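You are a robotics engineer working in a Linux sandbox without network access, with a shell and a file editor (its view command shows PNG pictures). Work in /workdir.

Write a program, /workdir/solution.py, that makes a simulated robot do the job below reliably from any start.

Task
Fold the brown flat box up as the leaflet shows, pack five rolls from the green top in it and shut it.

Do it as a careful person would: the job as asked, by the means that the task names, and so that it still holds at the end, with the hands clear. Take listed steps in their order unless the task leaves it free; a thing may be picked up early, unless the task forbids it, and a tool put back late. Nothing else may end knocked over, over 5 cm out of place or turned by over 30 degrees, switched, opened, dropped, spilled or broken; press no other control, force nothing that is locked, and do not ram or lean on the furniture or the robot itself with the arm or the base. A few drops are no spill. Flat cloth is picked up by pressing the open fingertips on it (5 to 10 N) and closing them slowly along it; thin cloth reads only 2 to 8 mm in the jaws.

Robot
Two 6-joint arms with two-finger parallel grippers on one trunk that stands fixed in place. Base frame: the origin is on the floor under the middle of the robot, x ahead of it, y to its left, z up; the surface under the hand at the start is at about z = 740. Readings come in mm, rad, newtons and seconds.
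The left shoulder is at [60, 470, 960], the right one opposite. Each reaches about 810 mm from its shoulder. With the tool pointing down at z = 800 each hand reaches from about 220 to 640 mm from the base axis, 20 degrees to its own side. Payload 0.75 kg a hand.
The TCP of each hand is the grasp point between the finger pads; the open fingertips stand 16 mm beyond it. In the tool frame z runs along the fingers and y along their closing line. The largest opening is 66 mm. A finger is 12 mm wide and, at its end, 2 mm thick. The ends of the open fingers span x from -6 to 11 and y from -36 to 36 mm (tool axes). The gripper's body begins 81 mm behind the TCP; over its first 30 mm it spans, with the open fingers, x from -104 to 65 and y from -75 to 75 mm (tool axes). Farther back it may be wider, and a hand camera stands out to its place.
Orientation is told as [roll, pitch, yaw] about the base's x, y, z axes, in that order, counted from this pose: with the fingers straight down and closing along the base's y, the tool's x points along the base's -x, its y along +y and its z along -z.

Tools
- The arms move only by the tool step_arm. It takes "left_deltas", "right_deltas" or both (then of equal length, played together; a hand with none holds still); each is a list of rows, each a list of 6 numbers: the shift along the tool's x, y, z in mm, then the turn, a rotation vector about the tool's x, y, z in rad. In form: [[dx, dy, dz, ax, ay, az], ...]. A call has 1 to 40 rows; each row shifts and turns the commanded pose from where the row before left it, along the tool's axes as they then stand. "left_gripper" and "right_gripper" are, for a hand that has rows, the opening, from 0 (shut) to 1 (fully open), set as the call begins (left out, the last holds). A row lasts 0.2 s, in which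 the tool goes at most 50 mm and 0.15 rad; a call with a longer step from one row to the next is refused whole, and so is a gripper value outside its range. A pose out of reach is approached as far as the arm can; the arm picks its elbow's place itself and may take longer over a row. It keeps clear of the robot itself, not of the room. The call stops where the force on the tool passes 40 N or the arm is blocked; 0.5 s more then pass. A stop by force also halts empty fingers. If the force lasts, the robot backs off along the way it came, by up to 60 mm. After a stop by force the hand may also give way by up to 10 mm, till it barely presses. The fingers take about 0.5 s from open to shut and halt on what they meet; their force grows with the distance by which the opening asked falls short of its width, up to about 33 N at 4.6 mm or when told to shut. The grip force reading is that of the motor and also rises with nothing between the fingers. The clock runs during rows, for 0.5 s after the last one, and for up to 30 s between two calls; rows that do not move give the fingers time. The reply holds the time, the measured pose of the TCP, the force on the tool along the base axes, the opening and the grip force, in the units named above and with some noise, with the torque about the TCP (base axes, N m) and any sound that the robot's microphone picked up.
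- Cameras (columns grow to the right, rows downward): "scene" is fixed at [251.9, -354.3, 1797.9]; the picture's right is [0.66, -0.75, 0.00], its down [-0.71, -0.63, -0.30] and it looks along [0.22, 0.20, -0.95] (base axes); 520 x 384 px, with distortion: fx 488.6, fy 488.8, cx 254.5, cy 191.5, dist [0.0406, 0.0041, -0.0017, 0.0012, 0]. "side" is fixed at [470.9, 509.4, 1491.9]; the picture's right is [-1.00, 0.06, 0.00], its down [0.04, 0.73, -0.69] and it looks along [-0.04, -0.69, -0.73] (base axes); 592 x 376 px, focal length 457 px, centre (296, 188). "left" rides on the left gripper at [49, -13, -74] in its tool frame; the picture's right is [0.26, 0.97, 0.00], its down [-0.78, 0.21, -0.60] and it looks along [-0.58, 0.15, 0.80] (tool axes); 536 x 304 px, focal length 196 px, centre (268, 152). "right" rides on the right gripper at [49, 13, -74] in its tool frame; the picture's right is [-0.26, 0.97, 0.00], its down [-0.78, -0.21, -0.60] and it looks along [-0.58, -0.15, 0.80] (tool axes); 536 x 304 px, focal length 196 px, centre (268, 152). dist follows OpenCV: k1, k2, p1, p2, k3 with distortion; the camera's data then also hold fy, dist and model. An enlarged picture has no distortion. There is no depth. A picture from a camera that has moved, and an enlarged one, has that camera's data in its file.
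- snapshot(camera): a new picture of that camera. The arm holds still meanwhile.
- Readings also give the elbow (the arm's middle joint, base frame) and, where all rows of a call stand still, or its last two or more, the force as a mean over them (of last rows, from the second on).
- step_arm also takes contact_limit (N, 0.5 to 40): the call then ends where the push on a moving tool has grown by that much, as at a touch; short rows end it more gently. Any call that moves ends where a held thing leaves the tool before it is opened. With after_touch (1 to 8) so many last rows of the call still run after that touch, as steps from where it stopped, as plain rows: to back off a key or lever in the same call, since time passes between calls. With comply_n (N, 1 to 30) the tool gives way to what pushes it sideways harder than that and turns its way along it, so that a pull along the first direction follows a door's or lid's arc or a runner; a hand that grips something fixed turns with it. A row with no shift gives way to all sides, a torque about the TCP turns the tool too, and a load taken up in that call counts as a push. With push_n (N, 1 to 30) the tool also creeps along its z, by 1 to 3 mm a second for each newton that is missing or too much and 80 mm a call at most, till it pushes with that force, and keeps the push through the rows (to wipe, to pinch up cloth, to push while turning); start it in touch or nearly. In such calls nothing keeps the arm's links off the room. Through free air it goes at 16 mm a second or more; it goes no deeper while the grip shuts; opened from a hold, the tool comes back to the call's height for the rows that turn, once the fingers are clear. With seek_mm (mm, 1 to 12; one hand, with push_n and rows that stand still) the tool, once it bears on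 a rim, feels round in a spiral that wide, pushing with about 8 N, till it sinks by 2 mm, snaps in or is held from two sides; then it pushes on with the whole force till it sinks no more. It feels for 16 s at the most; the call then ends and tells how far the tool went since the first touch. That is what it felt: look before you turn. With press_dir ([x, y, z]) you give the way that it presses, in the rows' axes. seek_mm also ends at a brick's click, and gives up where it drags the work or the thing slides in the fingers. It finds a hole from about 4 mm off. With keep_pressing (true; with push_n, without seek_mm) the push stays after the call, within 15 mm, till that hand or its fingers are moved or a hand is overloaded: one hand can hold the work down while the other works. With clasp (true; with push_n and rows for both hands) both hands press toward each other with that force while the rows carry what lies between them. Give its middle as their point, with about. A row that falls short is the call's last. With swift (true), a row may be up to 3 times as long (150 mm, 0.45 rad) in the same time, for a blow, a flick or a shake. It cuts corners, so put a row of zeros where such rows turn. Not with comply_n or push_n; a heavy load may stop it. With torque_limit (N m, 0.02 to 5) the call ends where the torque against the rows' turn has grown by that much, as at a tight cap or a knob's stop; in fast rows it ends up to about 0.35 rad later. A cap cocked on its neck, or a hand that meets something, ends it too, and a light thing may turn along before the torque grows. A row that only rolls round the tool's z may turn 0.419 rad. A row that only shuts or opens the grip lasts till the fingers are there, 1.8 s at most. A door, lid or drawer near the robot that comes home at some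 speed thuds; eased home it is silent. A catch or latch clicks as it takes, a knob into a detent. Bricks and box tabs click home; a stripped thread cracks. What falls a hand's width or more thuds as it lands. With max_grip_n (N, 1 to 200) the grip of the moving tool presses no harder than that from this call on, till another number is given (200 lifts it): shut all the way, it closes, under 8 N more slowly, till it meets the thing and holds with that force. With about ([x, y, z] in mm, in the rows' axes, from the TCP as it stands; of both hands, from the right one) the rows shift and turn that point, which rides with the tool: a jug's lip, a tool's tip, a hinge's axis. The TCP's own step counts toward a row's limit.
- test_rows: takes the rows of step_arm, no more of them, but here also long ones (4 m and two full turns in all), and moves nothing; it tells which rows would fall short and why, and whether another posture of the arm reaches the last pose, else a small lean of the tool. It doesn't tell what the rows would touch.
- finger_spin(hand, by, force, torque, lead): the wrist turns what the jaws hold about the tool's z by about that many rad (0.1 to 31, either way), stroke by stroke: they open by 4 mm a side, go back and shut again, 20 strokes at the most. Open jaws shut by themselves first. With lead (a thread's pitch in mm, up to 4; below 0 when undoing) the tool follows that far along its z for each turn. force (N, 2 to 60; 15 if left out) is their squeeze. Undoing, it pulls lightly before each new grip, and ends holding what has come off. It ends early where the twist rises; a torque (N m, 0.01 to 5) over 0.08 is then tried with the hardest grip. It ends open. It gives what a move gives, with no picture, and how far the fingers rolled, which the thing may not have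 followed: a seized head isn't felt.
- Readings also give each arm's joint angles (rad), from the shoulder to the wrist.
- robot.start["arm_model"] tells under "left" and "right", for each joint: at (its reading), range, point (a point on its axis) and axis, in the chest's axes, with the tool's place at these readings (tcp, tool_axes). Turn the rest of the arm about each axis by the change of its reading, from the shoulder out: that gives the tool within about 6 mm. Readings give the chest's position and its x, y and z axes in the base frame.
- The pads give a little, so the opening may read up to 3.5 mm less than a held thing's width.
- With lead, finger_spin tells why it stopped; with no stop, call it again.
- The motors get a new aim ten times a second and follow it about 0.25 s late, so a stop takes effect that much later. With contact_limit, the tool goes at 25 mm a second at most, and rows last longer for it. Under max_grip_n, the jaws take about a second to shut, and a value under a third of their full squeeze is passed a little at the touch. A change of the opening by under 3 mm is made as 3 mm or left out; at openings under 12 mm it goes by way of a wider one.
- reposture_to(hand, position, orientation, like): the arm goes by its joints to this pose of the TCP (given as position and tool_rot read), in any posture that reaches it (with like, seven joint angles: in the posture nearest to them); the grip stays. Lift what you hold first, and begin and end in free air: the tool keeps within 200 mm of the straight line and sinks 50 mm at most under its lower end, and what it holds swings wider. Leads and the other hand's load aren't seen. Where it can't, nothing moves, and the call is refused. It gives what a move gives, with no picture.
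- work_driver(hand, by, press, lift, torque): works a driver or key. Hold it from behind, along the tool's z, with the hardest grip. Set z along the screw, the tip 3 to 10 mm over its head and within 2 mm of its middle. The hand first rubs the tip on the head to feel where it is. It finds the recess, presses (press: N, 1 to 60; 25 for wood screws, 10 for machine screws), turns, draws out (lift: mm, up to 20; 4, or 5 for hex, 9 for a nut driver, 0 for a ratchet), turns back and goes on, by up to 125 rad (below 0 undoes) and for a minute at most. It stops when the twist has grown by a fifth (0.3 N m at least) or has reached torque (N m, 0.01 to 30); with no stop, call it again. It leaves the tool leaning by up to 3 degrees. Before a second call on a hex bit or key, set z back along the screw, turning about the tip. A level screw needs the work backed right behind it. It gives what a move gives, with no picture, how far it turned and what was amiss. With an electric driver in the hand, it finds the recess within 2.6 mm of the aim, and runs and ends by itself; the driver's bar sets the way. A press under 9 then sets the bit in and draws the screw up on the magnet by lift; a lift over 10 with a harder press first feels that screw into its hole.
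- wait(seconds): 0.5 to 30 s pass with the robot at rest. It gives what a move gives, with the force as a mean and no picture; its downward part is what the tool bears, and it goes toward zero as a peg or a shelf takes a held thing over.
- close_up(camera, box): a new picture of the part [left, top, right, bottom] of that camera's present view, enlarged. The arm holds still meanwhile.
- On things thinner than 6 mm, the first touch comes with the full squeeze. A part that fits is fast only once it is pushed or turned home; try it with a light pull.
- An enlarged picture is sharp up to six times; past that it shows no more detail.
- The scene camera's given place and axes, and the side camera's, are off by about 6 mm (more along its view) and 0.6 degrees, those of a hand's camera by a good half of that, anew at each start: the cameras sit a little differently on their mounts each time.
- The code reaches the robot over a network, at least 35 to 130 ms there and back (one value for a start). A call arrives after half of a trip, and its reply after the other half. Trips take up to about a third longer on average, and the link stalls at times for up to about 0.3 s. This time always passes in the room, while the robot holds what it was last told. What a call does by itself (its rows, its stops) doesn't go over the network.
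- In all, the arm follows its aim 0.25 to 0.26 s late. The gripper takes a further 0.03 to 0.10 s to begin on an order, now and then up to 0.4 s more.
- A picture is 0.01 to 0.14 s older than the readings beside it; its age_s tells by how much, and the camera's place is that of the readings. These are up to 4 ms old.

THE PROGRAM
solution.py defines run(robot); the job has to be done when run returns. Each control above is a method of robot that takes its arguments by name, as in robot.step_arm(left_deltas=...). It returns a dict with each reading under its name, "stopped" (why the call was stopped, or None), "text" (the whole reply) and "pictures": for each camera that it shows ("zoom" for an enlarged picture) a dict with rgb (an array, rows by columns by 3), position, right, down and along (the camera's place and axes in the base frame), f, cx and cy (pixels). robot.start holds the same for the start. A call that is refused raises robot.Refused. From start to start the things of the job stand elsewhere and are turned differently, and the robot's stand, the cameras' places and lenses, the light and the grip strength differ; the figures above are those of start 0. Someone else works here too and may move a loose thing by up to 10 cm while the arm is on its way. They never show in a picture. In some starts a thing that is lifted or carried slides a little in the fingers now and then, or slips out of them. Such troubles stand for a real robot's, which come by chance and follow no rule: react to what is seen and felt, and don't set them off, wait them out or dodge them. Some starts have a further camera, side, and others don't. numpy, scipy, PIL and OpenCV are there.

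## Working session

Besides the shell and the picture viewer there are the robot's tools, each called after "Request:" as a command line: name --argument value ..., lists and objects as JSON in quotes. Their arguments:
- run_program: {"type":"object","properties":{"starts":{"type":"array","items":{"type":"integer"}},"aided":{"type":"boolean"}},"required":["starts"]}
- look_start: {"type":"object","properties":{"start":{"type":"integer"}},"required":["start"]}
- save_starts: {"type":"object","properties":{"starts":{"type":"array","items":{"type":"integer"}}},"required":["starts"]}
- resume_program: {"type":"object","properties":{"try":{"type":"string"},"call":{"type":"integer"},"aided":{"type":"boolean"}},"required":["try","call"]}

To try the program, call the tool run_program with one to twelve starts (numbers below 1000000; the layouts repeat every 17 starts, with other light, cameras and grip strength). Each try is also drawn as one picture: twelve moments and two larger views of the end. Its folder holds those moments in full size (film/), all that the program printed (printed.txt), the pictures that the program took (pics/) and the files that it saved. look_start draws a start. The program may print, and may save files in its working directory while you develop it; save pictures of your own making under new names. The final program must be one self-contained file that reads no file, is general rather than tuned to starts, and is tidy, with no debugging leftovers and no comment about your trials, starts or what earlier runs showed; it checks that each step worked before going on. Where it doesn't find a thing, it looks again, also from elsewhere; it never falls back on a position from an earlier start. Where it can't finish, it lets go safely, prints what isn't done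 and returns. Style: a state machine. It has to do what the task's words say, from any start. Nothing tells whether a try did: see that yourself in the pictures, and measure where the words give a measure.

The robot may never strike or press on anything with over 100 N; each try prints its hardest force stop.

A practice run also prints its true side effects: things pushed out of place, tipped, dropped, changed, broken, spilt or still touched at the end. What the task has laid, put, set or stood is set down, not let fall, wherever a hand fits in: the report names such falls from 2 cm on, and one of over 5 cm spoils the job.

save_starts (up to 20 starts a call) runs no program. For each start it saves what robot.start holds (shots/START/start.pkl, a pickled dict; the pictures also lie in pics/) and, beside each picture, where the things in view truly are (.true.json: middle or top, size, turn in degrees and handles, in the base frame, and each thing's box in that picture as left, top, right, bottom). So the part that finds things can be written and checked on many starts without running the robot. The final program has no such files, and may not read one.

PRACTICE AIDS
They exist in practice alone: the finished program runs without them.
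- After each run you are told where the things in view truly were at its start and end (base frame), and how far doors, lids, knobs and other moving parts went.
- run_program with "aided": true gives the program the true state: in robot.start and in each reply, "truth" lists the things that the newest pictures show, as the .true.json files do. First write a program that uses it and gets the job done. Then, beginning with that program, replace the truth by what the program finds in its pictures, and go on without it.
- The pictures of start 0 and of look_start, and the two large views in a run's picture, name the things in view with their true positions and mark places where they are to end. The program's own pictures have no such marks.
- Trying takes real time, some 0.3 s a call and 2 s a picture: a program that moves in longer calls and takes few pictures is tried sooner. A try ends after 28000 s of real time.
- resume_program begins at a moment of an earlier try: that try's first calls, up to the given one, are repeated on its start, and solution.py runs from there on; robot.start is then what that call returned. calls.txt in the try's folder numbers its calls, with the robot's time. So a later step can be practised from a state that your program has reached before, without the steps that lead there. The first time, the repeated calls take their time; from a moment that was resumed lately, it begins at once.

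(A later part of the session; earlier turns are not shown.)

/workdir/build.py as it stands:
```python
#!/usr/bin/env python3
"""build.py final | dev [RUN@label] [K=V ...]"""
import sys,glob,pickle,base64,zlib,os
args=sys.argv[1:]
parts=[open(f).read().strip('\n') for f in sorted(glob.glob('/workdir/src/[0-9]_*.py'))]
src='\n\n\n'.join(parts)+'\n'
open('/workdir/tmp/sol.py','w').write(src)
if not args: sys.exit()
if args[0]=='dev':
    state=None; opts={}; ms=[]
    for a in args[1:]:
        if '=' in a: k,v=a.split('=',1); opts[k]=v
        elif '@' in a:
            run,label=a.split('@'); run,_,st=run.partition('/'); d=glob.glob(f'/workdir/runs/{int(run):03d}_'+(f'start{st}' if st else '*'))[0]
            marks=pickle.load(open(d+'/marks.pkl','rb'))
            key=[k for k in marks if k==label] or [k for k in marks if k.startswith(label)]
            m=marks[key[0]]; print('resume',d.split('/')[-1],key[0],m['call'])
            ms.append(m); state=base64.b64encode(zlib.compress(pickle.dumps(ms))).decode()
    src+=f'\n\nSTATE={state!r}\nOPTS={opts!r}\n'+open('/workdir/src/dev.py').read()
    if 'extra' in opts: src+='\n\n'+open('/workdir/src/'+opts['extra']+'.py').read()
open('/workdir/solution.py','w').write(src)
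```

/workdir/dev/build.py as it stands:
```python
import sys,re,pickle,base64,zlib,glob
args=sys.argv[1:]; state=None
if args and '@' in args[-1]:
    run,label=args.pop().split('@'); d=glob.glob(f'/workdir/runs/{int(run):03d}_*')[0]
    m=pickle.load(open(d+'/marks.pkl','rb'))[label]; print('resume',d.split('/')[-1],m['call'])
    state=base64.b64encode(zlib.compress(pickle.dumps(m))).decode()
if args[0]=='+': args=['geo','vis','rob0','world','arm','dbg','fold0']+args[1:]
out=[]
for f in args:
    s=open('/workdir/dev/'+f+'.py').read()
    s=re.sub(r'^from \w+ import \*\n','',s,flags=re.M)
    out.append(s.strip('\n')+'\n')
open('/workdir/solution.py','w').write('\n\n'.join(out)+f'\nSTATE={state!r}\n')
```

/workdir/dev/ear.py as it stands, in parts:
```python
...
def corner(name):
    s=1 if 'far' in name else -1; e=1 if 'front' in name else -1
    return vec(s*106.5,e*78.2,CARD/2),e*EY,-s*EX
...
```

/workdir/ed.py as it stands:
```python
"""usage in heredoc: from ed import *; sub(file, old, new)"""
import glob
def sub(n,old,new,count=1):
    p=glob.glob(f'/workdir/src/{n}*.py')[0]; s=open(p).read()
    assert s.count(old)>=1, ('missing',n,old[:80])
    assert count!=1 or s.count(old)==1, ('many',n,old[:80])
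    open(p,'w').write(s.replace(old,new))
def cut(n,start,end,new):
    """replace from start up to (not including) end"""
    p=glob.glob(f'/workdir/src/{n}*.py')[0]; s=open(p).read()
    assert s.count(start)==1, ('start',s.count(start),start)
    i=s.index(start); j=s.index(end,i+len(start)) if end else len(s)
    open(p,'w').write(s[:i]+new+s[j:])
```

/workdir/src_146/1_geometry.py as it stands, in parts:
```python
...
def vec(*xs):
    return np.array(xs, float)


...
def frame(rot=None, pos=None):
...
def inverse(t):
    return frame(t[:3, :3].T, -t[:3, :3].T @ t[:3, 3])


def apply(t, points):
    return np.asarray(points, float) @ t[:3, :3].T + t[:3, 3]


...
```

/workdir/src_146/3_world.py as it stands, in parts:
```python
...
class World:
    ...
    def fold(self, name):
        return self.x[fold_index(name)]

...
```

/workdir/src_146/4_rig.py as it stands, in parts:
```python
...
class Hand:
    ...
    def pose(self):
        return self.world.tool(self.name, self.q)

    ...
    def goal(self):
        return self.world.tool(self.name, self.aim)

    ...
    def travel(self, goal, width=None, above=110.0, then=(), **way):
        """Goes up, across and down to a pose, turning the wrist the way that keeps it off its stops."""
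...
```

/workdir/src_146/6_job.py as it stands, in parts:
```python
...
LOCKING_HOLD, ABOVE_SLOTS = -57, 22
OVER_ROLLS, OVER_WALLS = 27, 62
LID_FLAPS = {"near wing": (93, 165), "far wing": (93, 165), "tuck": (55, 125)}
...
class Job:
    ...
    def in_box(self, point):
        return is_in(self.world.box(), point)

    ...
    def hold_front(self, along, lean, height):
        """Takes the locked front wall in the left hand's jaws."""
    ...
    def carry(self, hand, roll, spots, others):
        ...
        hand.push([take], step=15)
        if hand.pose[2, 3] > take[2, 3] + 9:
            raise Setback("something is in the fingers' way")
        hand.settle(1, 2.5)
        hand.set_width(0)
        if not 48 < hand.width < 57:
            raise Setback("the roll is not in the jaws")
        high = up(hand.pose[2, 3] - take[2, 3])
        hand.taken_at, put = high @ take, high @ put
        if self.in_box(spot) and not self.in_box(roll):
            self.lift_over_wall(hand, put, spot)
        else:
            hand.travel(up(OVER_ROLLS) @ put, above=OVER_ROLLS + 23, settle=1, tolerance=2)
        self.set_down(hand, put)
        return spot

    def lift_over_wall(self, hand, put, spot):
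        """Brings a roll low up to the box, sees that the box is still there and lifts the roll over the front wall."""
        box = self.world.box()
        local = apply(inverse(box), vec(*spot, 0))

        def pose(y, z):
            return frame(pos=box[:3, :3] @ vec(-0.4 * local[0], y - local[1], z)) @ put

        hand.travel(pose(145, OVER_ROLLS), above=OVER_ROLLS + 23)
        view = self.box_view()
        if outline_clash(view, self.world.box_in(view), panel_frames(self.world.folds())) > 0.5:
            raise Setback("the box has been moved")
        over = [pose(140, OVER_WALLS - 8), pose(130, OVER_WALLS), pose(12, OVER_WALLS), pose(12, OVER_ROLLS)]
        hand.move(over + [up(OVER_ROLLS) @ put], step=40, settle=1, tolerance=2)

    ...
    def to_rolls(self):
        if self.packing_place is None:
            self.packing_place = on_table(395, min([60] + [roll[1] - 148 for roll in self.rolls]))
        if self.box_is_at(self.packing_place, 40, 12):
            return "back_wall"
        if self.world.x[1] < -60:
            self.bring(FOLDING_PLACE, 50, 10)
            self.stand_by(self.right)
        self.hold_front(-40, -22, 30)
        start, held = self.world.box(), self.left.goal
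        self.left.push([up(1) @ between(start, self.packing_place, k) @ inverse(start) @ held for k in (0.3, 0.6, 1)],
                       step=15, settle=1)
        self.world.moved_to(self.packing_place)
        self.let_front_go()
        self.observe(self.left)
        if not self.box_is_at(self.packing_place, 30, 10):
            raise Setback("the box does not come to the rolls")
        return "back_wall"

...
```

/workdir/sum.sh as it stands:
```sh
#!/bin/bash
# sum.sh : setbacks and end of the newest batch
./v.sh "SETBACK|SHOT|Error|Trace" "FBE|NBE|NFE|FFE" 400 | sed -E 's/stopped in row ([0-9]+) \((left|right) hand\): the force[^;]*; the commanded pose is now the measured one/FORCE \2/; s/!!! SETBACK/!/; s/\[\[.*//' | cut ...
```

```bash
cd /workdir && cat src/1_geometry.py src/3_world.py
```

```text
"""Folds a flat mailer box, packs five rolls into it and shuts it.

The box's frame has its origin under the middle of the base panel. Its x runs to the "far" side wall and its y to the
front wall. Folds are in degrees from flat, lengths in mm.
"""
import collections
import contextlib
import copy
import math
import re

import cv2
import numpy as np
from scipy.spatial.transform import Rotation


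class Setback(Exception):
    """A step did not go as it should."""


# ---------------------------------------------------------------------------------------------------------- frames

DOWN = np.diag([-1.0, 1.0, -1.0])
EX, EY, EZ = np.eye(3)
TABLE_Z = 740.0


def vec(*xs):
    return np.array(xs, float)


def unit(v):
    return np.asarray(v, float) / np.linalg.norm(v)


def sin(degrees):
    return math.sin(math.radians(degrees))


def cos(degrees):
    return math.cos(math.radians(degrees))


def xz(degrees):
    return vec(cos(degrees), 0, sin(degrees))


def bearing(v):
    return math.degrees(math.atan2(v[1], v[0]))


def nearest(points, to, within=math.inf):
    """The point nearest to another, or that one itself if none lies within a distance of it."""
    near = [point for point in points if np.linalg.norm(point - to) < within]
    return min(near, key=lambda point: np.linalg.norm(point - to), default=to)


def turn(rotvec):
    return cv2.Rodrigues(np.asarray(rotvec, float))[0]


def turn_deg(axis, degrees):
    return turn(unit(axis) * math.radians(degrees))


def rotvec_of(rot):
    return Rotation.from_matrix(rot).as_rotvec()


def frame(rot=None, pos=None):
    t = np.eye(4)
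    if rot is not None:
        t[:3, :3] = rot
    if pos is not None:
        t[:3, 3] = pos
    return t


def inverse(t):
    return frame(t[:3, :3].T, -t[:3, :3].T @ t[:3, 3])


def apply(t, points):
    return np.asarray(points, float) @ t[:3, :3].T + t[:3, 3]


def about(point, rot):
    point = np.asarray(point, float)
    return frame(rot, point - rot @ point)


def shift(*xyz):
    return frame(pos=vec(*xyz))


def nudge(x):
    return frame(turn(x[3:6]), x[:3])


def on_table(x, y, yaw=0.0):
    return frame(turn(EZ * yaw), vec(x, y, TABLE_Z))


def between(a, b, t):
    return frame(a[:3, :3] @ turn(t * rotvec_of(a[:3, :3].T @ b[:3, :3])), a[:3, 3] + t * (b[:3, 3] - a[:3, 3]))


def apart(a, b):
    """Distance and angle between two poses."""
    d = inverse(a) @ b
    return np.linalg.norm(d[:3, 3]), math.degrees(np.linalg.norm(rotvec_of(d[:3, :3])))


def spaced(poses, step, twist):
    """The path through the poses, without the first, in steps of at most so many mm and rad."""
    out = []
    for a, b in zip(poses, poses[1:]):
        mm, degrees = apart(a, b)
        n = max(1, math.ceil(max(mm / step, math.radians(degrees) / twist) - 1e-6))
        out += [between(a, b, (i + 1) / n) for i in range(n)]
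    return out


# ------------------------------------------------------------------------------------------------------------- box

CARD, HALF = 2.7, 1.35
WALL, RIM, LID = 52.9, 7.0, 153.8
FLAP_LENGTH = {"near side": 53.2, "far side": 53.2, "near wing": 44.7, "far wing": 44.7, "tuck": 45.1, "rim": 57.5}
ROLL_RADIUS, ROLL_HEIGHT, ROLLS = 27.0, 20.0, 5


def mirrored(half):
    return half + [(-x, y) for x, y in reversed(half)]


def make_panels():
    """For each panel of the flat blank: its parent, a point of its crease, the crease's axis and its outline."""
    panels = {
        "base": (None, (0, 0), (1, 0), mirrored([(106.5, -81.6), (106.5, 81.6)])),
        "front": ("base", (0, 81.6), (1, 0), mirrored([(108.0, 81.6), (108.0, 134.5)])),
        "rim": ("front", (0, 134.5), (1, 0), mirrored([(103.8, 134.5), (103.8, 141.5)])),
        "inner": ("rim", (0, 141.5), (1, 0), mirrored([(103.6, 141.5), (100.9, 192.0)])),
        "back": ("base", (0, -81.6), (-1, 0), mirrored([(106.6, -134.4), (106.6, -81.6)])),
        "lid": ("back", (0, -134.4), (-1, 0), mirrored([(102.6, -288.4), (102.6, -134.4)])),
        "tuck": ("lid", (0, -288.2), (-1, 0), mirrored([(85.8, -333.3), (97.6, -288.2)])),
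    }
    wall = [(106.5, -79.0), (159.7, -79.0), (159.7, 79.0), (106.5, 79.0)]
    ear = [(109.7, 78.2), (157.7, 78.2), (157.7, 118.2), (147.7, 137.9), (109.7, 137.9)]
    wing = [(102.2, -280.9), (146.9, -264.1), (146.9, -190.6), (138.1, -173.0), (129.2, -159.5), (120.2, -149.6),
            (111.3, -143.5), (102.2, -141.3)]
    for s, side in ((1, "far"), (-1, "near")):
        panels[side + " side"] = ("base", (s * 106.5, 0), (0, -s), [(s * x, y) for x, y in wall][::s])
        for e, end in ((1, "front"), (-1, "back")):
            outline = [(s * x, e * y) for x, y in ear][::s * e]
            panels[f"{side} {end} ear"] = (side + " side", (0, e * 78.2), (e, 0), outline)
        panels[side + " wing"] = ("lid", (s * 102.2, 0), (0, -s), [(s * x, y) for x, y in wing][::s])
    return panels


PANELS = make_panels()
HINGES = [name for name in PANELS if name != "base"]
CORNERS = {name: np.array([(x, y, z) for z in (-CARD / 2, CARD / 2) for x, y in panel[3]])
           for name, panel in PANELS.items()}


def panel_frames(folds):
    frames = {"base": shift(0, 0, CARD / 2)}
    for name in HINGES:
        parent, point, axis, _ = PANELS[name]
        frames[name] = frames[parent] @ about(vec(*point, 0), turn(vec(*axis, 0) * math.radians(folds.get(name, 0))))
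    return frames


def carried_by(hinges):
    """The panels that move with these hinges."""
    moving = set(hinges)
    for name in HINGES:
        if PANELS[name][0] in moving:
            moving.add(name)
    return moving


def crease_frame(name, along=0.0):
    """A frame on a crease of the flat blank: x points out over the flap, z up."""
    _, point, axis, _ = PANELS[name]
    a = vec(*axis, 0)
    return frame(np.column_stack([np.cross(EZ, a), -a, EZ]), vec(*point, CARD / 2) + np.abs(a) * along)


# ------------------------------------------------------------------------------------------------------------- arm

UPPER, FORE, HAND, CROOK, SHOULDER_STOP = 305.9, 300.0, 199.7, 0.1974, 1.2217
SHOULDER = {"left": vec(60, 470, 960), "right": vec(60, -470, 960)}
OPEN = 66.0
TIP = vec(2.6, 0, 16.0)


def arm_frames(hand, q):
    """Frames of the six links; the last is the TCP."""
    s = 1.0 if hand == "right" else -1.0
    t1 = frame(turn(EZ * s * q[0]), SHOULDER[hand])
    t2 = t1 @ frame(turn(EY * q[1]))
    t3 = t2 @ shift(UPPER * math.sin(CROOK), 0, UPPER * math.cos(CROOK)) @ frame(turn(EY * q[2]))
    t4 = t3 @ shift(0, 0, FORE) @ frame(turn(EZ * s * q[3]))
    t5 = t4 @ frame(turn(EY * q[4]))
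    t6 = t5 @ frame(turn(EZ * s * q[5])) @ shift(0, 0, HAND)
    return t1, t2, t3, t4, t5, t6


def wrist_from_shoulder(hand, tool):
    return tool[:3, 3] - HAND * tool[:3, 2] - SHOULDER[hand]


def joints_for(hand, tool, near=None):
    """Joint angles for a pose of the TCP, or None where it is out of reach."""
    s = 1.0 if hand == "right" else -1.0
    w = wrist_from_shoulder(hand, tool)
    d = np.linalg.norm(w)
    if not 60 < d < UPPER + FORE - 0.5:
        return None
    azimuth = math.atan2(w[1], w[0])
    lean = math.atan2(math.hypot(w[0], w[1]), w[2]) - math.acos((UPPER ** 2 + d * d - FORE ** 2) / (2 * UPPER * d))
    bend = math.pi - math.acos((UPPER ** 2 + FORE ** 2 - d * d) / (2 * UPPER * FORE))
    r = (turn(EZ * azimuth) @ turn(EY * (lean + bend))).T @ tool[:3, :3]
    pitch = math.acos(np.clip(r[2, 2], -1, 1))
    options = []
    for k in (1, -1):
        roll = math.atan2(k * r[1, 2], k * r[0, 2])
        spin = math.atan2(k * r[2, 1], -k * r[2, 0])
        options.append(vec(s * azimuth, lean - CROOK, bend + CROOK, s * roll, k * pitch, s * spin))
    if near is None:
        return options[0]
    return min(options, key=lambda q: np.abs(q - near)[3:].sum())


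def jacobian(hand, q):
    """Shift and turn of the TCP for each radian of each joint."""
    s = 1.0 if hand == "right" else -1.0
    links = arm_frames(hand, q)
    columns = []
    for link, axis in zip(links, (s * EZ, EY, EY, s * EZ, EY, s * EZ)):
        a = link[:3, :3] @ axis
        columns.append(np.concatenate([np.cross(a, links[-1][:3, 3] - link[:3, 3]), a]))
    return np.array(columns).T


def pointing(tip, toward=0.0, tilt=0.0, spin=0.0):
    """The tool with the middle of its fingertips at a point, tilted toward a bearing and spun round its own axis."""
    rot = turn_deg(EZ, toward) @ turn_deg(-EY, tilt) @ turn_deg(EZ, spin) @ DOWN
    return frame(rot, np.asarray(tip, float) - rot @ TIP)


def spare_reach(hand, tool):
    """How much farther the arm could stretch at a pose."""
    w = wrist_from_shoulder(hand, tool)
    d = np.linalg.norm(w)
    short = min(max(math.acos(w[2] / d) - CROOK - SHOULDER_STOP, 0), 1)
    return UPPER * math.cos(short) + math.sqrt(FORE ** 2 - (UPPER * math.sin(short)) ** 2) - d


def is_handy(hand, tool, spare):
    """Whether the arm reaches a pose with so much to spare and with its wrist bent."""
    return spare_reach(hand, tool) > spare and joints_for(hand, tool)[4] > 0.15


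def within_reach(hand, tool, spare=14.0):
    """The pose, tilted about its fingertips as far as the arm needs to get there."""
    tip = apply(tool, TIP)
    axis = np.cross(tip - SHOULDER[hand], EZ)
    for tilt in range(46):
        tilted = about(tip, turn_deg(axis, tilt)) @ tool
        if spare_reach(hand, tilted) > spare:
            return tilted
    return None
# ----------------------------------------------------------------------------------------------------------- world

PLACE = slice(0, 3)
FOLDS = slice(3, 17)
SCENE_CAMERA = slice(17, 23)
JOINT_OFFSET = {"left": slice(23, 29), "right": slice(29, 35)}
PLAY = {"left": slice(35, 41), "right": slice(41, 47)}
MOUNT_TURN = {"left": slice(47, 50), "right": slice(50, 53)}
PLAY_SIGMA = vec(0.6, 0.6, 0.6, 0.002, 0.002, 0.002)


def fold_index(name):
    return FOLDS.start + HINGES.index(name)


class World:
    """Kalman estimate of the box's place and folds, of the arms' joint offsets and of the cameras' mounts."""

    def __init__(self):
        self.x, sigma = np.zeros(53), np.zeros(53)
        sigma[PLACE], sigma[FOLDS], sigma[SCENE_CAMERA] = (30, 30, 0.1), 0.05, (6, 6, 10, 0.01, 0.01, 0.01)
        for hand in SHOULDER:
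            sigma[JOINT_OFFSET[hand]] = (0.015, 0.015, 0.02, 0.04, 0.04, 0.04)
            sigma[PLAY[hand]], sigma[MOUNT_TURN[hand]] = PLAY_SIGMA, 0.005
        self.cov = np.diag(sigma ** 2)

    def box(self, x=None):
        return on_table(*(self.x if x is None else x)[PLACE])

    def folds(self, x=None):
        return dict(zip(HINGES, (self.x if x is None else x)[FOLDS]))

    def fold(self, name):
        return self.x[fold_index(name)]

    def reset(self, index, value, sigma):
        self.x[index] = value
        self.cov[index, :] = self.cov[:, index] = 0
        self.cov[index, index] = sigma ** 2

    def expect(self, folds, sigma):
        for name, angle in folds.items():
            self.reset(fold_index(name), angle, sigma)

    def loosen(self, mm, degrees):
        self.cov[PLACE, PLACE] += np.diag(vec(mm, mm, math.radians(degrees)) ** 2)

    def moved_to(self, box):
        self.x[PLACE] = *box[:2, 3], math.radians(bearing(box[:, 0]))
        self.loosen(8, 3)

    def tool(self, hand, q, x=None):
        return arm_frames(hand, q + (self.x if x is None else x)[JOINT_OFFSET[hand]])[-1]

    def camera(self, view, x=None):
        x = self.x if x is None else x
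        if view.name == "scene":
            return view.given @ nudge(x[SCENE_CAMERA])
        return (self.tool(view.name, view.joints, x) @ nudge(x[PLAY[view.name]])
                @ about(TIP, turn(x[MOUNT_TURN[view.name]])) @ view.mount)

    def box_in(self, view, x=None):
        return inverse(self.camera(view, x)) @ self.box(x)

    def fit(self, view, x, reaches, panels):
        """The estimate and its covariance after fitting these panels' outline from x on; None without enough of it."""
        name = view.name
        camera = [SCENE_CAMERA] if name == "scene" else [JOINT_OFFSET[name], PLAY[name], MOUNT_TURN[name]]
        steps, prior = np.diag(np.sqrt(np.diag(self.cov)) * 1e-3), np.linalg.inv(self.cov)
        for reach in reaches:
            placed, frames = self.box_in(view, x), panel_frames(self.folds(x))
            outline = Outline(view, placed, frames, reach, panels)
            if outline.count < 12:
                return None
            misfit, jac = outline.misfit(placed, frames), np.zeros((outline.count, len(x)))
            for part in [PLACE, FOLDS] + camera:
                for i in np.flatnonzero(steps.diagonal()[part] > (1e-4 if part is FOLDS else 0)) + part.start:
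                    y = x + steps[i]
                    moved = (placed, panel_frames(self.folds(y))) if part is FOLDS else (self.box_in(view, y), frames)
                    jac[:, i] = (outline.misfit(*moved) - misfit) / steps[i, i]
            x, info = robust_step(misfit, jac, x, self.x, prior, max(reach / 4, 0.4), 0.5)
        cov = np.linalg.inv(info)
        return x, (cov + cov.T) / 2

    def see(self, view, options=(), reach=12, earlier=()):
        """Takes in a picture of the box and tells whether the model fits it.

        It chooses among the options for unsure folds, with the help of earlier pictures of the box as it stands.
        """
        sights = [(other, other.box) for other in earlier]
        if view.name in PLAY:
            for i, sigma in enumerate(PLAY_SIGMA):
                self.reset(PLAY[view.name].start + i, 0.0, sigma)
        steady = [name for name in PANELS if not options or name not in carried_by(options[0])]
        x = (self.fit(view, self.x, [r for r in (40, 24, 12, 6) if r <= reach], steady) or [self.x])[0]
        fits = []
        likely = likely_folds([(view, self.box_in(view, x))] + sights, self.folds(x), options) if options else [{}]
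        for option in likely:
            supposed, guess = copy.deepcopy(self), x.copy()
            supposed.expect(option, 6.0)
            guess[FOLDS] = np.where([name in option for name in HINGES], supposed.x[FOLDS], x[FOLDS])
            fitted = supposed.fit(view, guess, (8, 4, 2, 1.5), PANELS)
            if fitted:
                seen = view, self.box_in(view, fitted[0]), panel_frames(self.folds(fitted[0]))
                shown, lacking = edge_support(*seen)
                if outline_clash(*seen) < 0.25 and lacking < 0.4 * shown:
                    surprise = np.minimum(((fitted[0] - self.x)[FOLDS] / 15) ** 2, 10).sum()
                    support = sum(likeness(*sight, seen[2]) for sight in [seen[:2]] + sights)
                    fits.append((support - surprise, fitted))
        if not fits:
            return False
        _, fitted = max(fits, key=lambda entry: entry[0])
        self.x, self.cov = fitted
        for name in options[0] if options else ():
            if self.cov[fold_index(name), fold_index(name)] > 9:
                self.expect({name: self.fold(name)}, 3.0)
        view.pose, view.box = self.camera(view), self.box_in(view)
        return True
```

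```bash
cd /workdir && python3 - <<'E'
from ed import *
sub(6,'''        hand.taken_at, put = high @ take, high @ put
        if self.in_box(spot) and not self.in_box(roll):
''','''        hand.taken_at, put = high @ take, high @ put
        if self.world.fold("front") > 45 and not self.in_box(roll):
            self.pass_side_wall(hand)
        if self.in_box(spot) and not self.in_box(roll):
''')
sub(6,'''    def lift_over_wall(self, hand, put, spot):
''','''    def pass_side_wall(self, hand):
        """Takes a roll that stands beside the box along its wall to the front, clear of the corner."""
        box = self.world.box()
        x, y, _ = apply(inverse(box), hand.goal[:3, 3])
        if y < BEFORE_BOX - 5 and abs(x) > 100:
            way = box[:3, :3] @ vec(math.copysign(8, x), BEFORE_BOX - y, OVER_ROLLS)
            hand.travel(frame(pos=way) @ hand.goal, above=OVER_ROLLS + 23)

    def lift_over_wall(self, hand, put, spot):
''')
sub(6,"hand.travel(pose(145, OVER_ROLLS), above=OVER_ROLLS + 23)","hand.travel(pose(BEFORE_BOX, OVER_ROLLS), above=OVER_ROLLS + 23)")
sub(6,"OVER_ROLLS, OVER_WALLS = 27, 62","OVER_ROLLS, OVER_WALLS, BEFORE_BOX = 27, 62, 145")
sub(6,'''        self.hold_front(-40, -22, 30)
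''','''        near_trunk = apply(self.world.box(), vec(0, 82, 0))[0] < 360
        self.hold_front(*((25, 0) if near_trunk else (-40, -22)), 30)
''')
E
./build.py dev truth=0 setbacks=8; cat seg.sh v.sh; cat runs/146_start33[256]/printed.txt | cut -c1-150
```

```text
#!/bin/bash
# seg.sh RUN START from-call to-call [drop-keys-regex]
awk -v a=$3 -v b=$4 '{n=$1+0} n>=a&&n<=b || (/^!!!|^===/ && last>=a && last<=b) {print} n>0{last=n}' /workdir/runs/$(printf %03d $((10#$1)))_start$2/log.txt | sed -E "s/ (${5:-FBE|NBE})=[-0-9/]+//g; s/^([0-9]+) [0-9]+s /\1 /; s/\[stopped: stopped in row [0-9]+ \([a-z]+ hand\): the (held thing|force)[^]]*\]/[\1]/; s/:[0-9]{4} / /" | cut -c1-${6:-165}
#!/bin/bash
# v.sh [grep] [drop-keys] [cols] [run] : compact view of the newest run's logs
n=$(ls /workdir/runs | sort | tail -1 | cut -d_ -f1)
for d in /workdir/runs/${RUN:-$n}_start${S:-*}; do echo "## $(basename $d)"; grep -E "${1:-.}" $d/log.txt | sed -E "s/ (${2:-FBE|NBE})=[-0-9/]+//g; s/^([0-9]+) [0-9]+s /\1 /; s/:[0-9]{3,4}\b//g; s/\[stopped: stopped in row ([0-9]+) \([a-z]+ hand\): the (held|force)[^]]*\]/[\2 \1]/; s/ clash [0-9.]+ [0-9.]+s//" | grep -v "^   stop;" | cut -c1-${3:-150}; done
Setback in putting the rolls aside: a roll is not where it was
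Setback in folding the lid's flaps: stopped in row 3 (right hand): the force on the tool passed its limit at 40 N (the readings are from after the sto
Setback in folding the lid's flaps: stopped in row 3 (right hand): the force on the tool passed its limit at 40 N (the readings are from after the sto
Setback in folding the lid's flaps: stopped in row 3 (right hand): the force on the tool passed its limit at 40 N (the readings are from after the sto
Setback in folding the lid's flaps: stopped in row 3 (right hand): the force on the tool passed its limit at 40 N (the readings are from after the sto
The box is folded, packed with five rolls and shut.
Setback in folding the lid's flaps: the box does not look as expected
The box is folded, packed with five rolls and shut.
Setback in folding up the near side: the near side does not stay up
The box is folded, packed with five rolls and shut.
```

Request:
run_program --starts '[327,329,332,335,336,328]' --aided true

```text
start 327: the program ran to its end; ended at 1324 s after 851 calls; force stops 0; side effects: none; picture: runs/147_start327/film.png
truly, at the start (base frame, mm): brown flat box middle [449.0, -245.0, 741.0], turned -153.0 degrees; roll middle [291.0, 26.0, 750.0], turned -94.0 degrees; brown flat box inside top [449.0, -246.0, 743.0], turned -153.0 degrees; roll middle [322.0, 142.0, 750.0], turned -15.0 degrees; roll middle [461.0, 38.0, 750.0], turned -16.0 degrees; roll middle [487.0, 124.0, 750.0], turned 118.0 degrees; roll middle [460.0, 256.0, 750.0], turned 69.0 degrees; brown flat box front wall middle [399.0, -148.0, 741.0], turned to -0.0 degrees (shut 90.0, open 0.0); brown flat box wall top middle [385.0, -122.0, 741.0], turned to -0.0 degrees (shut 90.0, open 0.0); brown flat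 box right front ear middle [281.0, -210.0, 741.0], turned to -0.0 degrees (shut 90.0, open 0.0); brown flat box inner wall middle [372.0, -96.0, 741.0], turned to -0.0 degrees (shut 90.0, open 0.0); brown flat box right side middle [330.0, -305.0, 741.0], turned to 0.0 degrees (shut 90.0, open 0.0); brown flat box left front ear middle [517.0, -88.0, 741.0], turned to -0.0 degrees (shut 90.0, open 0.0); brown flat box back wall middle [498.0, -341.0, 741.0], turned to -0.0 degrees (shut 90.0, open 0.0); brown flat box left side middle [567.0, -184.0, 741.0], turned to 0.0 degrees (shut 90.0, open 0.0); brown flat box right back ear middle [380.0, -401.0, 741.0], turned to 0.0 degrees (shut 90.0, open 0.0)
truly, at the end (base frame, mm): brown flat box middle [405.0, 57.0, 741.0], turned -179.0 degrees; roll middle [356.0, 93.0, 753.0], turned -51.0 degrees; brown flat box inside top [405.0, 55.0, 743.0], turned -179.0 degrees; roll middle [361.0, 12.0, 753.0], turned 68.0 degrees; roll middle [455.0, 12.0, 753.0], turned -39.0 degrees; roll middle [409.0, 53.0, 753.0], turned -31.0 degrees; roll middle [454.0, 92.0, 753.0], turned 9.0 degrees; hinge pin middle [388.0, 672.0, 759.0], turned -90.0 degrees; hinge pin middle [426.0, 672.0, 759.0], turned -90.0 degrees; brown flat box wall top middle [404.0, 135.0, 795.0], turned to 87.4 degrees (shut 90.0, open 0.0); brown flat box right front ear middle [326.0, 134.0, 768.0], turned to 89.6 degrees (shut 90.0, open 0.0); hinge pin middle [464.0, 672.0, 759.0], turned -90.0 degrees; brown flat box front wall middle [404.0, 138.0, 768.0], turned to 89.5 degrees (shut 90.0, open 0.0); pin rest middle [445.0, 675.0, 750.0], turned -90.0 degrees; brown flat box inner wall middle [404.0, 131.0, 769.0], turned to 91.9 degrees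 (shut 90.0, open 0.0); brown flat box lid flap middle [404.0, 127.0, 769.0], turned to 86.2 degrees (shut 90.0, open 0.0)
truly, parts that move: brown flat box front wall turns from 90 (shut) to 0 (open) degrees: -0 at the start, -0.6 to 90.6 on the way, 89.5 at the end; brown flat box wall top turns from 90 (shut) to 0 (open) degrees: -0 at the start, -0 to 98.5 on the way, 87.4 at the end; brown flat box right front ear turns from 90 (shut) to 0 (open) degrees: -0 at the start, -5.2 to 167.5 on the way, 89.6 at the end; brown flat box inner wall turns from 90 (shut) to 0 (open) degrees: -0 at the start, -1.5 to 109.9 on the way, 91.9 at the end; brown flat box right side turns from 90 (shut) to 0 (open) degrees: 0 at the start, 0 to 137.2 on the way, 89.5 at the end; brown flat box left front ear turns from 90 (shut) to 0 (open) degrees: -0 at the start, -3.6 to 172 on the way, 89.6 at the end; brown flat box back wall turns from 90 (shut) to 0 (open) degrees: -0 at the start, -0.6 to 90.5 on the way, 87.6 at the end; brown flat box left side turns from 90 (shut) to 0 (open) degrees: 0 at the start, 0 to 136.2 on the way, 89.3 at the end

start 329: the program ran to its end; ended at 1323 s after 860 calls; force stops 0; side effects: none; picture: runs/147_start329/film.png
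truly, at the start (base frame, mm): brown flat box middle [450.0, -174.0, 741.0], turned 171.0 degrees; roll middle [397.0, 75.0, 750.0], turned -90.0 degrees; brown flat box inside top [449.0, -176.0, 743.0], turned 171.0 degrees; roll middle [610.0, 74.0, 750.0], turned 110.0 degrees; roll middle [544.0, 189.0, 750.0], turned 81.0 degrees; roll middle [440.0, 222.0, 750.0], turned -47.0 degrees; roll middle [495.0, 76.0, 750.0], turned 17.0 degrees; brown flat box right side middle [318.0, -153.0, 741.0], turned to 0.0 degrees (shut 90.0, open 0.0); brown flat box inner wall middle [476.0, -9.0, 741.0], turned to -0.0 degrees (shut 90.0, open 0.0); brown flat box right front ear middle [335.0, -47.0, 741.0], turned to -0.0 degrees (shut 90.0, open 0.0); brown flat box right back ear middle [301.0, -259.0, 741.0], turned to 0.0 degrees (shut 90.0, open 0.0); brown flat box wall top middle [472.0, -38.0, 741.0], turned to -0.0 degrees (shut 90.0, open 0.0); brown flat box front wall middle [467.0, -68.0, 741.0], turned to -0.0 degrees (shut 90.0, open 0.0); brown flat box back wall middle [432.0, -281.0, 741.0], turned to -0.0 degrees (shut 90.0, open 0.0); brown flat box right lid wing middle [294.0, -367.0, 741.0], turned to 0.0 degrees (shut 90.0, open 0.0); brown flat box lid middle [416.0, -383.0, 741.0], turned to -0.0 degrees (shut 90.0, open 0.0)
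truly, at the end (base frame, mm): brown flat box middle [397.0, 38.0, 741.0], turned -180.0 degrees; roll middle [446.0, -6.0, 753.0], turned -62.0 degrees; brown flat box inside top [397.0, 37.0, 743.0], turned -180.0 degrees; roll middle [350.0, -5.0, 753.0], turned -105.0 degrees; roll middle [397.0, 36.0, 753.0], turned 150.0 degrees; roll middle [448.0, 74.0, 753.0], turned 5.0 degrees; roll middle [348.0, 75.0, 753.0], turned -103.0 degrees; hinge pin middle [439.0, 622.0, 759.0], turned -90.0 degrees; hinge pin middle [477.0, 622.0, 759.0], turned -90.0 degrees; hinge pin middle [515.0, 622.0, 759.0], turned -90.0 degrees; pin rest middle [495.0, 625.0, 750.0], turned -90.0 degrees; brown flat box wall top middle [397.0, 117.0, 795.0], turned to 89.4 degrees (shut 90.0, open 0.0); brown flat box right front ear middle [319.0, 117.0, 768.0], turned to 89.6 degrees (shut 90.0, open 0.0); brown flat box front wall middle [397.0, 120.0, 768.0], turned to 89.5 degrees (shut 90.0, open 0.0); hinge pin middle [553.0, 622.0, 759.0], turned -90.0 degrees; brown flat box inner wall middle [397.0, 113.0, 769.0], turned to 89.8 degrees (shut 90.0, open 0.0)
truly, parts that move: brown flat box right side turns from 90 (shut) to 0 (open) degrees: 0 at the start, 0 to 139.1 on the way, 89.5 at the end; brown flat box inner wall turns from 90 (shut) to 0 (open) degrees: -0 at the start, -1.4 to 110.3 on the way, 89.8 at the end; brown flat box right front ear turns from 90 (shut) to 0 (open) degrees: -0 at the start, -9.1 to 168.2 on the way, 89.6 at the end; brown flat box right back ear turns from 90 (shut) to 0 (open) degrees: 0 at the start, -9.1 to 172 on the way, 89.5 at the end; brown flat box wall top turns from 90 (shut) to 0 (open) degrees: -0 at the start, -0.1 to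 98.6 on the way, 89.4 at the end; brown flat box front wall turns from 90 (shut) to 0 (open) degrees: -0 at the start, -1.3 to 91.2 on the way, 89.5 at the end; brown flat box back wall turns from 90 (shut) to 0 (open) degrees: -0 at the start, -0.1 to 90.5 on the way, 88.1 at the end; brown flat box right lid wing turns from 90 (shut) to 0 (open) degrees: 0 at the start, 0 to 165.3 on the way, 90.2 at the end

start 332: the program ran to its end; ended at 1872 s after 1173 calls; force stops 1, the hardest at 40 N; side effects: none; picture: runs/147_start332/film.png
truly, at the start (base frame, mm): brown flat box middle [457.0, -232.0, 741.0], turned 165.0 degrees; roll middle [394.0, 25.0, 750.0], turned 20.0 degrees; brown flat box inside top [457.0, -233.0, 743.0], turned 165.0 degrees; roll middle [327.0, 132.0, 750.0], turned 78.0 degrees; roll middle [534.0, 42.0, 750.0], turned 75.0 degrees; roll middle [297.0, -58.0, 750.0], turned -117.0 degrees; roll middle [289.0, 32.0, 750.0], turned -45.0 degrees; brown flat box right side middle [329.0, -197.0, 741.0], turned to 0.0 degrees (shut 90.0, open 0.0); brown flat box right front ear middle [357.0, -93.0, 741.0], turned to -0.0 degrees (shut 90.0, open 0.0); brown flat box right back ear middle [300.0, -300.0, 741.0], turned to 0.0 degrees (shut 90.0, open 0.0); brown flat box front wall middle [486.0, -127.0, 741.0], turned to -0.0 degrees (shut 90.0, open 0.0); brown flat box wall top middle [493.0, -98.0, 741.0], turned to -0.0 degrees (shut 90.0, open 0.0); brown flat box inner wall middle [501.0, -70.0, 741.0], turned to -0.0 degrees (shut 90.0, open 0.0); brown flat box back wall middle [428.0, -336.0, 741.0], turned to -0.0 degrees (shut 90.0, open 0.0); brown flat box right lid wing middle [282.0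, -406.0, 741.0], turned to 0.0 degrees (shut 90.0, open 0.0); brown flat box left side middle [585.0, -267.0, 741.0], turned to 0.0 degrees (shut 90.0, open 0.0)
truly, at the end (base frame, mm): brown flat box middle [394.0, 64.0, 741.0], turned -179.0 degrees; roll middle [442.0, 102.0, 753.0], turned 40.0 degrees; brown flat box inside top [394.0, 62.0, 743.0], turned -179.0 degrees; roll middle [444.0, 20.0, 753.0], turned 27.0 degrees; roll middle [346.0, 19.0, 753.0], turned -71.0 degrees; roll middle [347.0, 98.0, 753.0], turned -13.0 degrees; roll middle [395.0, 60.0, 753.0], turned -57.0 degrees; hinge pin middle [339.0, 572.0, 759.0], turned -90.0 degrees; hinge pin middle [377.0, 572.0, 759.0], turned -90.0 degrees; hinge pin middle [415.0, 572.0, 759.0], turned -90.0 degrees; pin rest middle [395.0, 575.0, 750.0], turned -90.0 degrees; hinge pin middle [453.0, 572.0, 759.0], turned -90.0 degrees; brown flat box wall top middle [393.0, 142.0, 795.0], turned to 87.9 degrees (shut 90.0, open 0.0); brown flat box right front ear middle [315.0, 141.0, 768.0], turned to 89.6 degrees (shut 90.0, open 0.0); brown flat box front wall middle [393.0, 146.0, 768.0], turned to 89.5 degrees (shut 90.0, open 0.0); brown flat box inner wall middle [393.0, 139.0, 769.0], turned to 91.3 degrees (shut 90.0, open 0.0)
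truly, parts that move: brown flat box right side turns from 90 (shut) to 0 (open) degrees: 0 at the start, 0 to 141.1 on the way, 89.6 at the end; brown flat box right front ear turns from 90 (shut) to 0 (open) degrees: -0 at the start, -13.7 to 169.5 on the way, 89.6 at the end; brown flat box right back ear turns from 90 (shut) to 0 (open) degrees: 0 at the start, -13.7 to 171.9 on the way, 89.5 at the end; brown flat box front wall turns from 90 (shut) to 0 (open) degrees: -0 at the start, -0.2 to 92.9 on the way, 89.5 at the end; brown flat box wall top turns from 90 (shut) to 0 (open) degrees: -0 at the start, -0 to 98.4 on the way, 87.9 at the end; brown flat box inner wall turns from 90 (shut) to 0 (open) degrees: -0 at the start, -1.6 to 110 on the way, 91.3 at the end; brown flat box back wall turns from 90 (shut) to 0 (open) degrees: -0 at the start, -0.2 to 90.5 on the way, 87.7 at the end; brown flat box right lid wing turns from 90 (shut) to 0 (open) degrees: 0 at the start, 0 to 165.2 on the way, 89.9 at the end

start 335: the program ran to its end; ended at 1461 s after 950 calls; force stops 0; side effects: none; picture: runs/147_start335/film.png
truly, at the start (base frame, mm): brown flat box middle [404.0, -219.0, 741.0], turned 168.0 degrees; roll middle [339.0, 84.0, 750.0], turned -14.0 degrees; brown flat box inside top [404.0, -221.0, 743.0], turned 168.0 degrees; roll middle [298.0, -11.0, 750.0], turned -103.0 degrees; roll middle [433.0, 36.0, 750.0], turned 9.0 degrees; roll middle [454.0, 170.0, 750.0], turned 45.0 degrees; roll middle [556.0, 2.0, 750.0], turned 101.0 degrees; brown flat box right side middle [274.0, -193.0, 741.0], turned to 0.0 degrees (shut 90.0, open 0.0); brown flat box front wall middle [426.0, -113.0, 741.0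], turned to -0.0 degrees (shut 90.0, open 0.0); brown flat box back wall middle [383.0, -325.0, 741.0], turned to -0.0 degrees (shut 90.0, open 0.0); brown flat box right front ear middle [296.0, -87.0, 741.0], turned to -0.0 degrees (shut 90.0, open 0.0); brown flat box wall top middle [432.0, -84.0, 741.0], turned to -0.0 degrees (shut 90.0, open 0.0); brown flat box right back ear middle [253.0, -298.0, 741.0], turned to 0.0 degrees (shut 90.0, open 0.0); brown flat box inner wall middle [438.0, -55.0, 741.0], turned to -0.0 degrees (shut 90.0, open 0.0); brown flat box left side middle [535.0, -246.0, 741.0], turned to 0.0 degrees (shut 90.0, open 0.0); brown flat box left front ear middle [556.0, -141.0, 741.0], turned to -0.0 degrees (shut 90.0, open 0.0)
truly, at the end (base frame, mm): brown flat box middle [398.0, 19.0, 741.0], turned 179.0 degrees; roll middle [350.0, 56.0, 753.0], turned -50.0 degrees; brown flat box inside top [398.0, 18.0, 743.0], turned 179.0 degrees; roll middle [347.0, -24.0, 753.0], turned -38.0 degrees; roll middle [448.0, 54.0, 753.0], turned 67.0 degrees; roll middle [393.0, 15.0, 753.0], turned -31.0 degrees; roll middle [443.0, -25.0, 753.0], turned -11.0 degrees; hinge pin middle [388.0, 572.0, 759.0], turned -90.0 degrees; hinge pin middle [426.0, 572.0, 759.0], turned -90.0 degrees; hinge pin middle [464.0, 572.0, 759.0], turned -90.0 degrees; pin rest middle [445.0, 575.0, 750.0], turned -90.0 degrees; hinge pin middle [502.0, 572.0, 759.0], turned -90.0 degrees; brown flat box wall top middle [399.0, 98.0, 795.0], turned to 87.2 degrees (shut 90.0, open 0.0); brown flat box right front ear middle [321.0, 99.0, 768.0], turned to 89.6 degrees (shut 90.0, open 0.0); brown flat box front wall middle [399.0, 101.0, 768.0], turned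 to 89.5 degrees (shut 90.0, open 0.0); brown flat box inner wall middle [399.0, 94.0, 769.0], turned to 92.0 degrees (shut 90.0, open 0.0)
truly, parts that move: brown flat box right side turns from 90 (shut) to 0 (open) degrees: 0 at the start, 0 to 140.7 on the way, 89.7 at the end; brown flat box front wall turns from 90 (shut) to 0 (open) degrees: -0 at the start, -0.4 to 90.8 on the way, 89.5 at the end; brown flat box back wall turns from 90 (shut) to 0 (open) degrees: -0 at the start, -0.5 to 90.5 on the way, 87.4 at the end; brown flat box right front ear turns from 90 (shut) to 0 (open) degrees: -0 at the start, -8.5 to 169.2 on the way, 89.6 at the end; brown flat box wall top turns from 90 (shut) to 0 (open) degrees: -0 at the start, -0 to 98.6 on the way, 87.2 at the end; brown flat box right back ear turns from 90 (shut) to 0 (open) degrees: 0 at the start, -8.6 to 170 on the way, 89.4 at the end; brown flat box inner wall turns from 90 (shut) to 0 (open) degrees: -0 at the start, -1.4 to 110.7 on the way, 92 at the end; brown flat box left side turns from 90 (shut) to 0 (open) degrees: 0 at the start, 0 to 141.2 on the way, 89.2 at the end

start 336: the program ran to its end; ended at 1353 s after 868 calls; force stops 0; side effects: none; picture: runs/147_start336/film.png
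truly, at the start (base frame, mm): brown flat box middle [479.0, -197.0, 741.0], turned 167.0 degrees; roll middle [503.0, 81.0, 750.0], turned 87.0 degrees; brown flat box inside top [478.0, -199.0, 743.0], turned 167.0 degrees; roll middle [321.0, 63.0, 750.0], turned -100.0 degrees; roll middle [521.0, 210.0, 750.0], turned 50.0 degrees; roll middle [374.0, 164.0, 750.0], turned -63.0 degrees; roll middle [406.0, 54.0, 750.0], turned 21.0 degrees; brown flat box right side middle [349.0, -168.0, 741.0], turned to 0.0 degrees (shut 90.0, open 0.0); brown flat box right front ear middle [372.0, -63.0, 741.0], turned to -0.0 degrees (shut 90.0, open 0.0); brown flat box right back ear middle [325.0, -273.0, 741.0], turned to 0.0 degrees (shut 90.0, open 0.0); brown flat box front wall middle [502.0, -92.0, 741.0], turned to -0.0 degrees (shut 90.0, open 0.0); brown flat box wall top middle [509.0, -63.0, 741.0], turned to -0.0 degrees (shut 90.0, open 0.0); brown flat box inner wall middle [515.0, -34.0, 741.0], turned to -0.0 degrees (shut 90.0, open 0.0); brown flat box back wall middle [455.0, -303.0, 741.0], turned to -0.0 degrees (shut 90.0, open 0.0); brown flat box right lid wing middle [312.0, -380.0, 741.0], turned to 0.0 degrees (shut 90.0, open 0.0); brown flat box left side middle [609.0, -227.0, 741.0], turned to 0.0 degrees (shut 90.0, open 0.0)
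truly, at the end (base frame, mm): brown flat box middle [400.0, 61.0, 741.0], turned -180.0 degrees; roll middle [450.0, 16.0, 753.0], turned 177.0 degrees; brown flat box inside top [400.0, 59.0, 743.0], turned -180.0 degrees; roll middle [353.0, 15.0, 753.0], turned 40.0 degrees; roll middle [355.0, 97.0, 753.0], turned -139.0 degrees; roll middle [449.0, 97.0, 753.0], turned -41.0 degrees; roll middle [400.0, 56.0, 753.0], turned 73.0 degrees; hinge pin middle [427.0, 622.0, 759.0], turned -90.0 degrees; hinge pin middle [465.0, 622.0, 759.0], turned -90.0 degrees; pin rest middle [445.0, 625.0, 750.0], turned -90.0 degrees; hinge pin middle [503.0, 622.0, 759.0], turned -90.0 degrees; brown flat box wall top middle [400.0, 139.0, 795.0], turned to 87.2 degrees (shut 90.0, open 0.0); brown flat box right front ear middle [322.0, 138.0, 768.0], turned to 89.6 degrees (shut 90.0, open 0.0); brown flat box front wall middle [400.0, 142.0, 768.0], turned to 89.5 degrees (shut 90.0, open 0.0); brown flat box inner wall middle [400.0, 135.0, 769.0], turned to 92.0 degrees (shut 90.0, open 0.0); brown flat box lid flap middle [400.0, 131.0, 767.0], turned to 85.6 degrees (shut 90.0, open 0.0)
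truly, parts that move: brown flat box right side turns from 90 (shut) to 0 (open) degrees: 0 at the start, 0 to 140.4 on the way, 89.6 at the end; brown flat box right front ear turns from 90 (shut) to 0 (open) degrees: -0 at the start, -11.7 to 164.7 on the way, 89.6 at the end; brown flat box right back ear turns from 90 (shut) to 0 (open) degrees: 0 at the start, -11.7 to 170.8 on the way, 89.5 at the end; brown flat box front wall turns from 90 (shut) to 0 (open) degrees: -0 at the start, -0.5 to 90.6 on the way, 89.5 at the end; brown flat box wall top turns from 90 (shut) to 0 (open) degrees: -0 at the start, -0 to 98.5 on the way, 87.2 at the end; brown flat box inner wall turns from 90 (shut) to 0 (open) degrees: -0 at the start, -1.3 to 110.1 on the way, 92 at the end; brown flat box back wall turns from 90 (shut) to 0 (open) degrees: -0 at the start, -0.3 to 90.5 on the way, 87.5 at the end; brown flat box right lid wing turns from 90 (shut) to 0 (open) degrees: 0 at the start, 0 to 166.5 on the way, 92.8 at the end

start 328: the program ran to its end; ended at 1450 s after 957 calls; force stops 0; side effects: none; picture: runs/147_start328/film.png
truly, at the start (base frame, mm): brown flat box middle [481.0, -305.0, 741.0], turned -163.0 degrees; roll middle [437.0, -16.0, 750.0], turned 14.0 degrees; brown flat box inside top [481.0, -306.0, 743.0], turned -163.0 degrees; roll middle [361.0, -34.0, 750.0], turned -86.0 degrees; roll middle [390.0, 119.0, 750.0], turned -11.0 degrees; roll middle [506.0, 76.0, 750.0], turned 55.0 degrees; roll middle [592.0, -81.0, 750.0], turned 110.0 degrees; brown flat box right side middle [353.0, -344.0, 741.0], turned to 0.0 degrees (shut 90.0, open 0.0); brown flat box right front ear middle [322.0, -241.0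, 741.0], turned to -0.0 degrees (shut 90.0, open 0.0); brown flat box front wall middle [449.0, -201.0, 741.0], turned to -0.0 degrees (shut 90.0, open 0.0); brown flat box wall top middle [440.0, -172.0, 741.0], turned to -0.0 degrees (shut 90.0, open 0.0); brown flat box inner wall middle [431.0, -144.0, 741.0], turned to -0.0 degrees (shut 90.0, open 0.0); brown flat box right back ear middle [385.0, -446.0, 741.0], turned to 0.0 degrees (shut 90.0, open 0.0); brown flat box back wall middle [512.0, -408.0, 741.0], turned to -0.0 degrees (shut 90.0, open 0.0); brown flat box left side middle [608.0, -265.0, 741.0], turned to 0.0 degrees (shut 90.0, open 0.0); brown flat box left front ear middle [576.0, -163.0, 741.0], turned to -0.0 degrees (shut 90.0, open 0.0)
truly, at the end (base frame, mm): brown flat box middle [399.0, 63.0, 741.0], turned -180.0 degrees; roll middle [446.0, 99.0, 753.0], turned -54.0 degrees; brown flat box inside top [399.0, 61.0, 743.0], turned -180.0 degrees; roll middle [349.0, 17.0, 753.0], turned 8.0 degrees; roll middle [447.0, 18.0, 753.0], turned -24.0 degrees; roll middle [346.0, 97.0, 753.0], turned -113.0 degrees; roll middle [398.0, 60.0, 753.0], turned -176.0 degrees; hinge pin middle [389.0, 522.0, 759.0], turned -90.0 degrees; hinge pin middle [427.0, 522.0, 759.0], turned -90.0 degrees; hinge pin middle [465.0, 522.0, 759.0], turned -90.0 degrees; pin rest middle [445.0, 525.0, 750.0], turned -90.0 degrees; hinge pin middle [503.0, 522.0, 759.0], turned -90.0 degrees; brown flat box wall top middle [398.0, 142.0, 795.0], turned to 87.1 degrees (shut 90.0, open 0.0); brown flat box front wall middle [398.0, 145.0, 768.0], turned to 89.5 degrees (shut 90.0, open 0.0); brown flat box inner wall middle [398.0, 138.0, 769.0], turned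 to 92.1 degrees (shut 90.0, open 0.0); brown flat box lid flap middle [398.0, 133.0, 766.0], turned to 85.4 degrees (shut 90.0, open 0.0)
truly, parts that move: brown flat box right side turns from 90 (shut) to 0 (open) degrees: 0 at the start, 0 to 142.8 on the way, 89.6 at the end; brown flat box right front ear turns from 90 (shut) to 0 (open) degrees: -0 at the start, -18.2 to 169.7 on the way, 89.6 at the end; brown flat box front wall turns from 90 (shut) to 0 (open) degrees: -0 at the start, -0.2 to 92.4 on the way, 89.5 at the end; brown flat box wall top turns from 90 (shut) to 0 (open) degrees: -0 at the start, -0.2 to 98.5 on the way, 87.1 at the end; brown flat box inner wall turns from 90 (shut) to 0 (open) degrees: -0 at the start, -1.6 to 109.4 on the way, 92.1 at the end; brown flat box right back ear turns from 90 (shut) to 0 (open) degrees: 0 at the start, -18.2 to 172 on the way, 89.5 at the end; brown flat box back wall turns from 90 (shut) to 0 (open) degrees: -0 at the start, -0.4 to 90.5 on the way, 87.6 at the end; brown flat box left side turns from 90 (shut) to 0 (open) degrees: 0 at the start, 0 to 137.8 on the way, 89.3 at the end
```

```bash
cd /workdir && ./sum.sh; for s in 327 328 329 332 335 336; do echo $s $(grep MARK runs/147_start$s/log.txt | awk '{print $3}' | tr '\n' ' '); done
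```

```text
## 147_start327
SHOT end front=90 inner=92 rim=87 tuck=86 box 405 57 1 
## 147_start328
! clear the roll is not in the jaws carry <- shift_roll <- put_aside <- clear
SHOT end front=90 inner=92 rim=87 box 399 63 0 
## 147_start329
SHOT end front=90 inner=90 rim=89 box 397 38 0 
## 147_start332
! near_side the near side does not stay up fold_flap <- near_side
! lid_flaps FORCE right send <- land <- fold_flap <- lid_flaps
SHOT end front=90 inner=91 rim=88 box 394 64 1 
## 147_start335
SHOT end front=90 inner=92 rim=87 box 398 19 -1 
## 147_start336
! clear something is in the fingers' way carry <- shift_roll <- put_aside <- clear
SHOT end front=90 inner=92 rim=87 box 400 61 0 
327 survey.0 clear.16 near_side.73 far_side.148 lip.250 back_ears.299 front_ears.346 front_wall.384 lip_over.393 lock.437 lid_flaps.465 to_rolls.689 back_wall.700 pack.718 shut.804 check.838
328 survey.0 clear.16 clear.70 near_side.117 far_side.198 lip.296 back_ears.379 front_ears.426 front_wall.463 lip_over.472 lock.516 lid_flaps.543 to_rolls.800 back_wall.811 pack.829 shut.909 check.943
329 survey.0 clear.16 near_side.60 far_side.136 lip.241 back_ears.301 front_ears.347 front_wall.384 lip_over.393 lock.437 lid_flaps.464 to_rolls.710 back_wall.721 pack.738 shut.814 check.847
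332 survey.0 clear.16 near_side.84 near_side.313 far_side.412 lip.512 back_ears.591 front_ears.638 front_wall.676 lip_over.685 lock.730 lid_flaps.757 lid_flaps.806 to_rolls.1019 back_wall.1030 pack.1048 shut.1130 check.1161
335 survey.0 clear.16 near_side.74 far_side.159 lip.263 back_ears.368 front_ears.415 front_wall.453 lip_over.462 lock.508 lid_flaps.535 to_rolls.786 back_wall.797 pack.815 shut.895 check.927
336 survey.0 clear.16 clear.53 near_side.85 far_side.164 lip.265 back_ears.322 front_ears.368 front_wall.403 lip_over.412 lock.458 lid_flaps.485 to_rolls.711 back_wall.722 pack.740 shut.821 check.854
```

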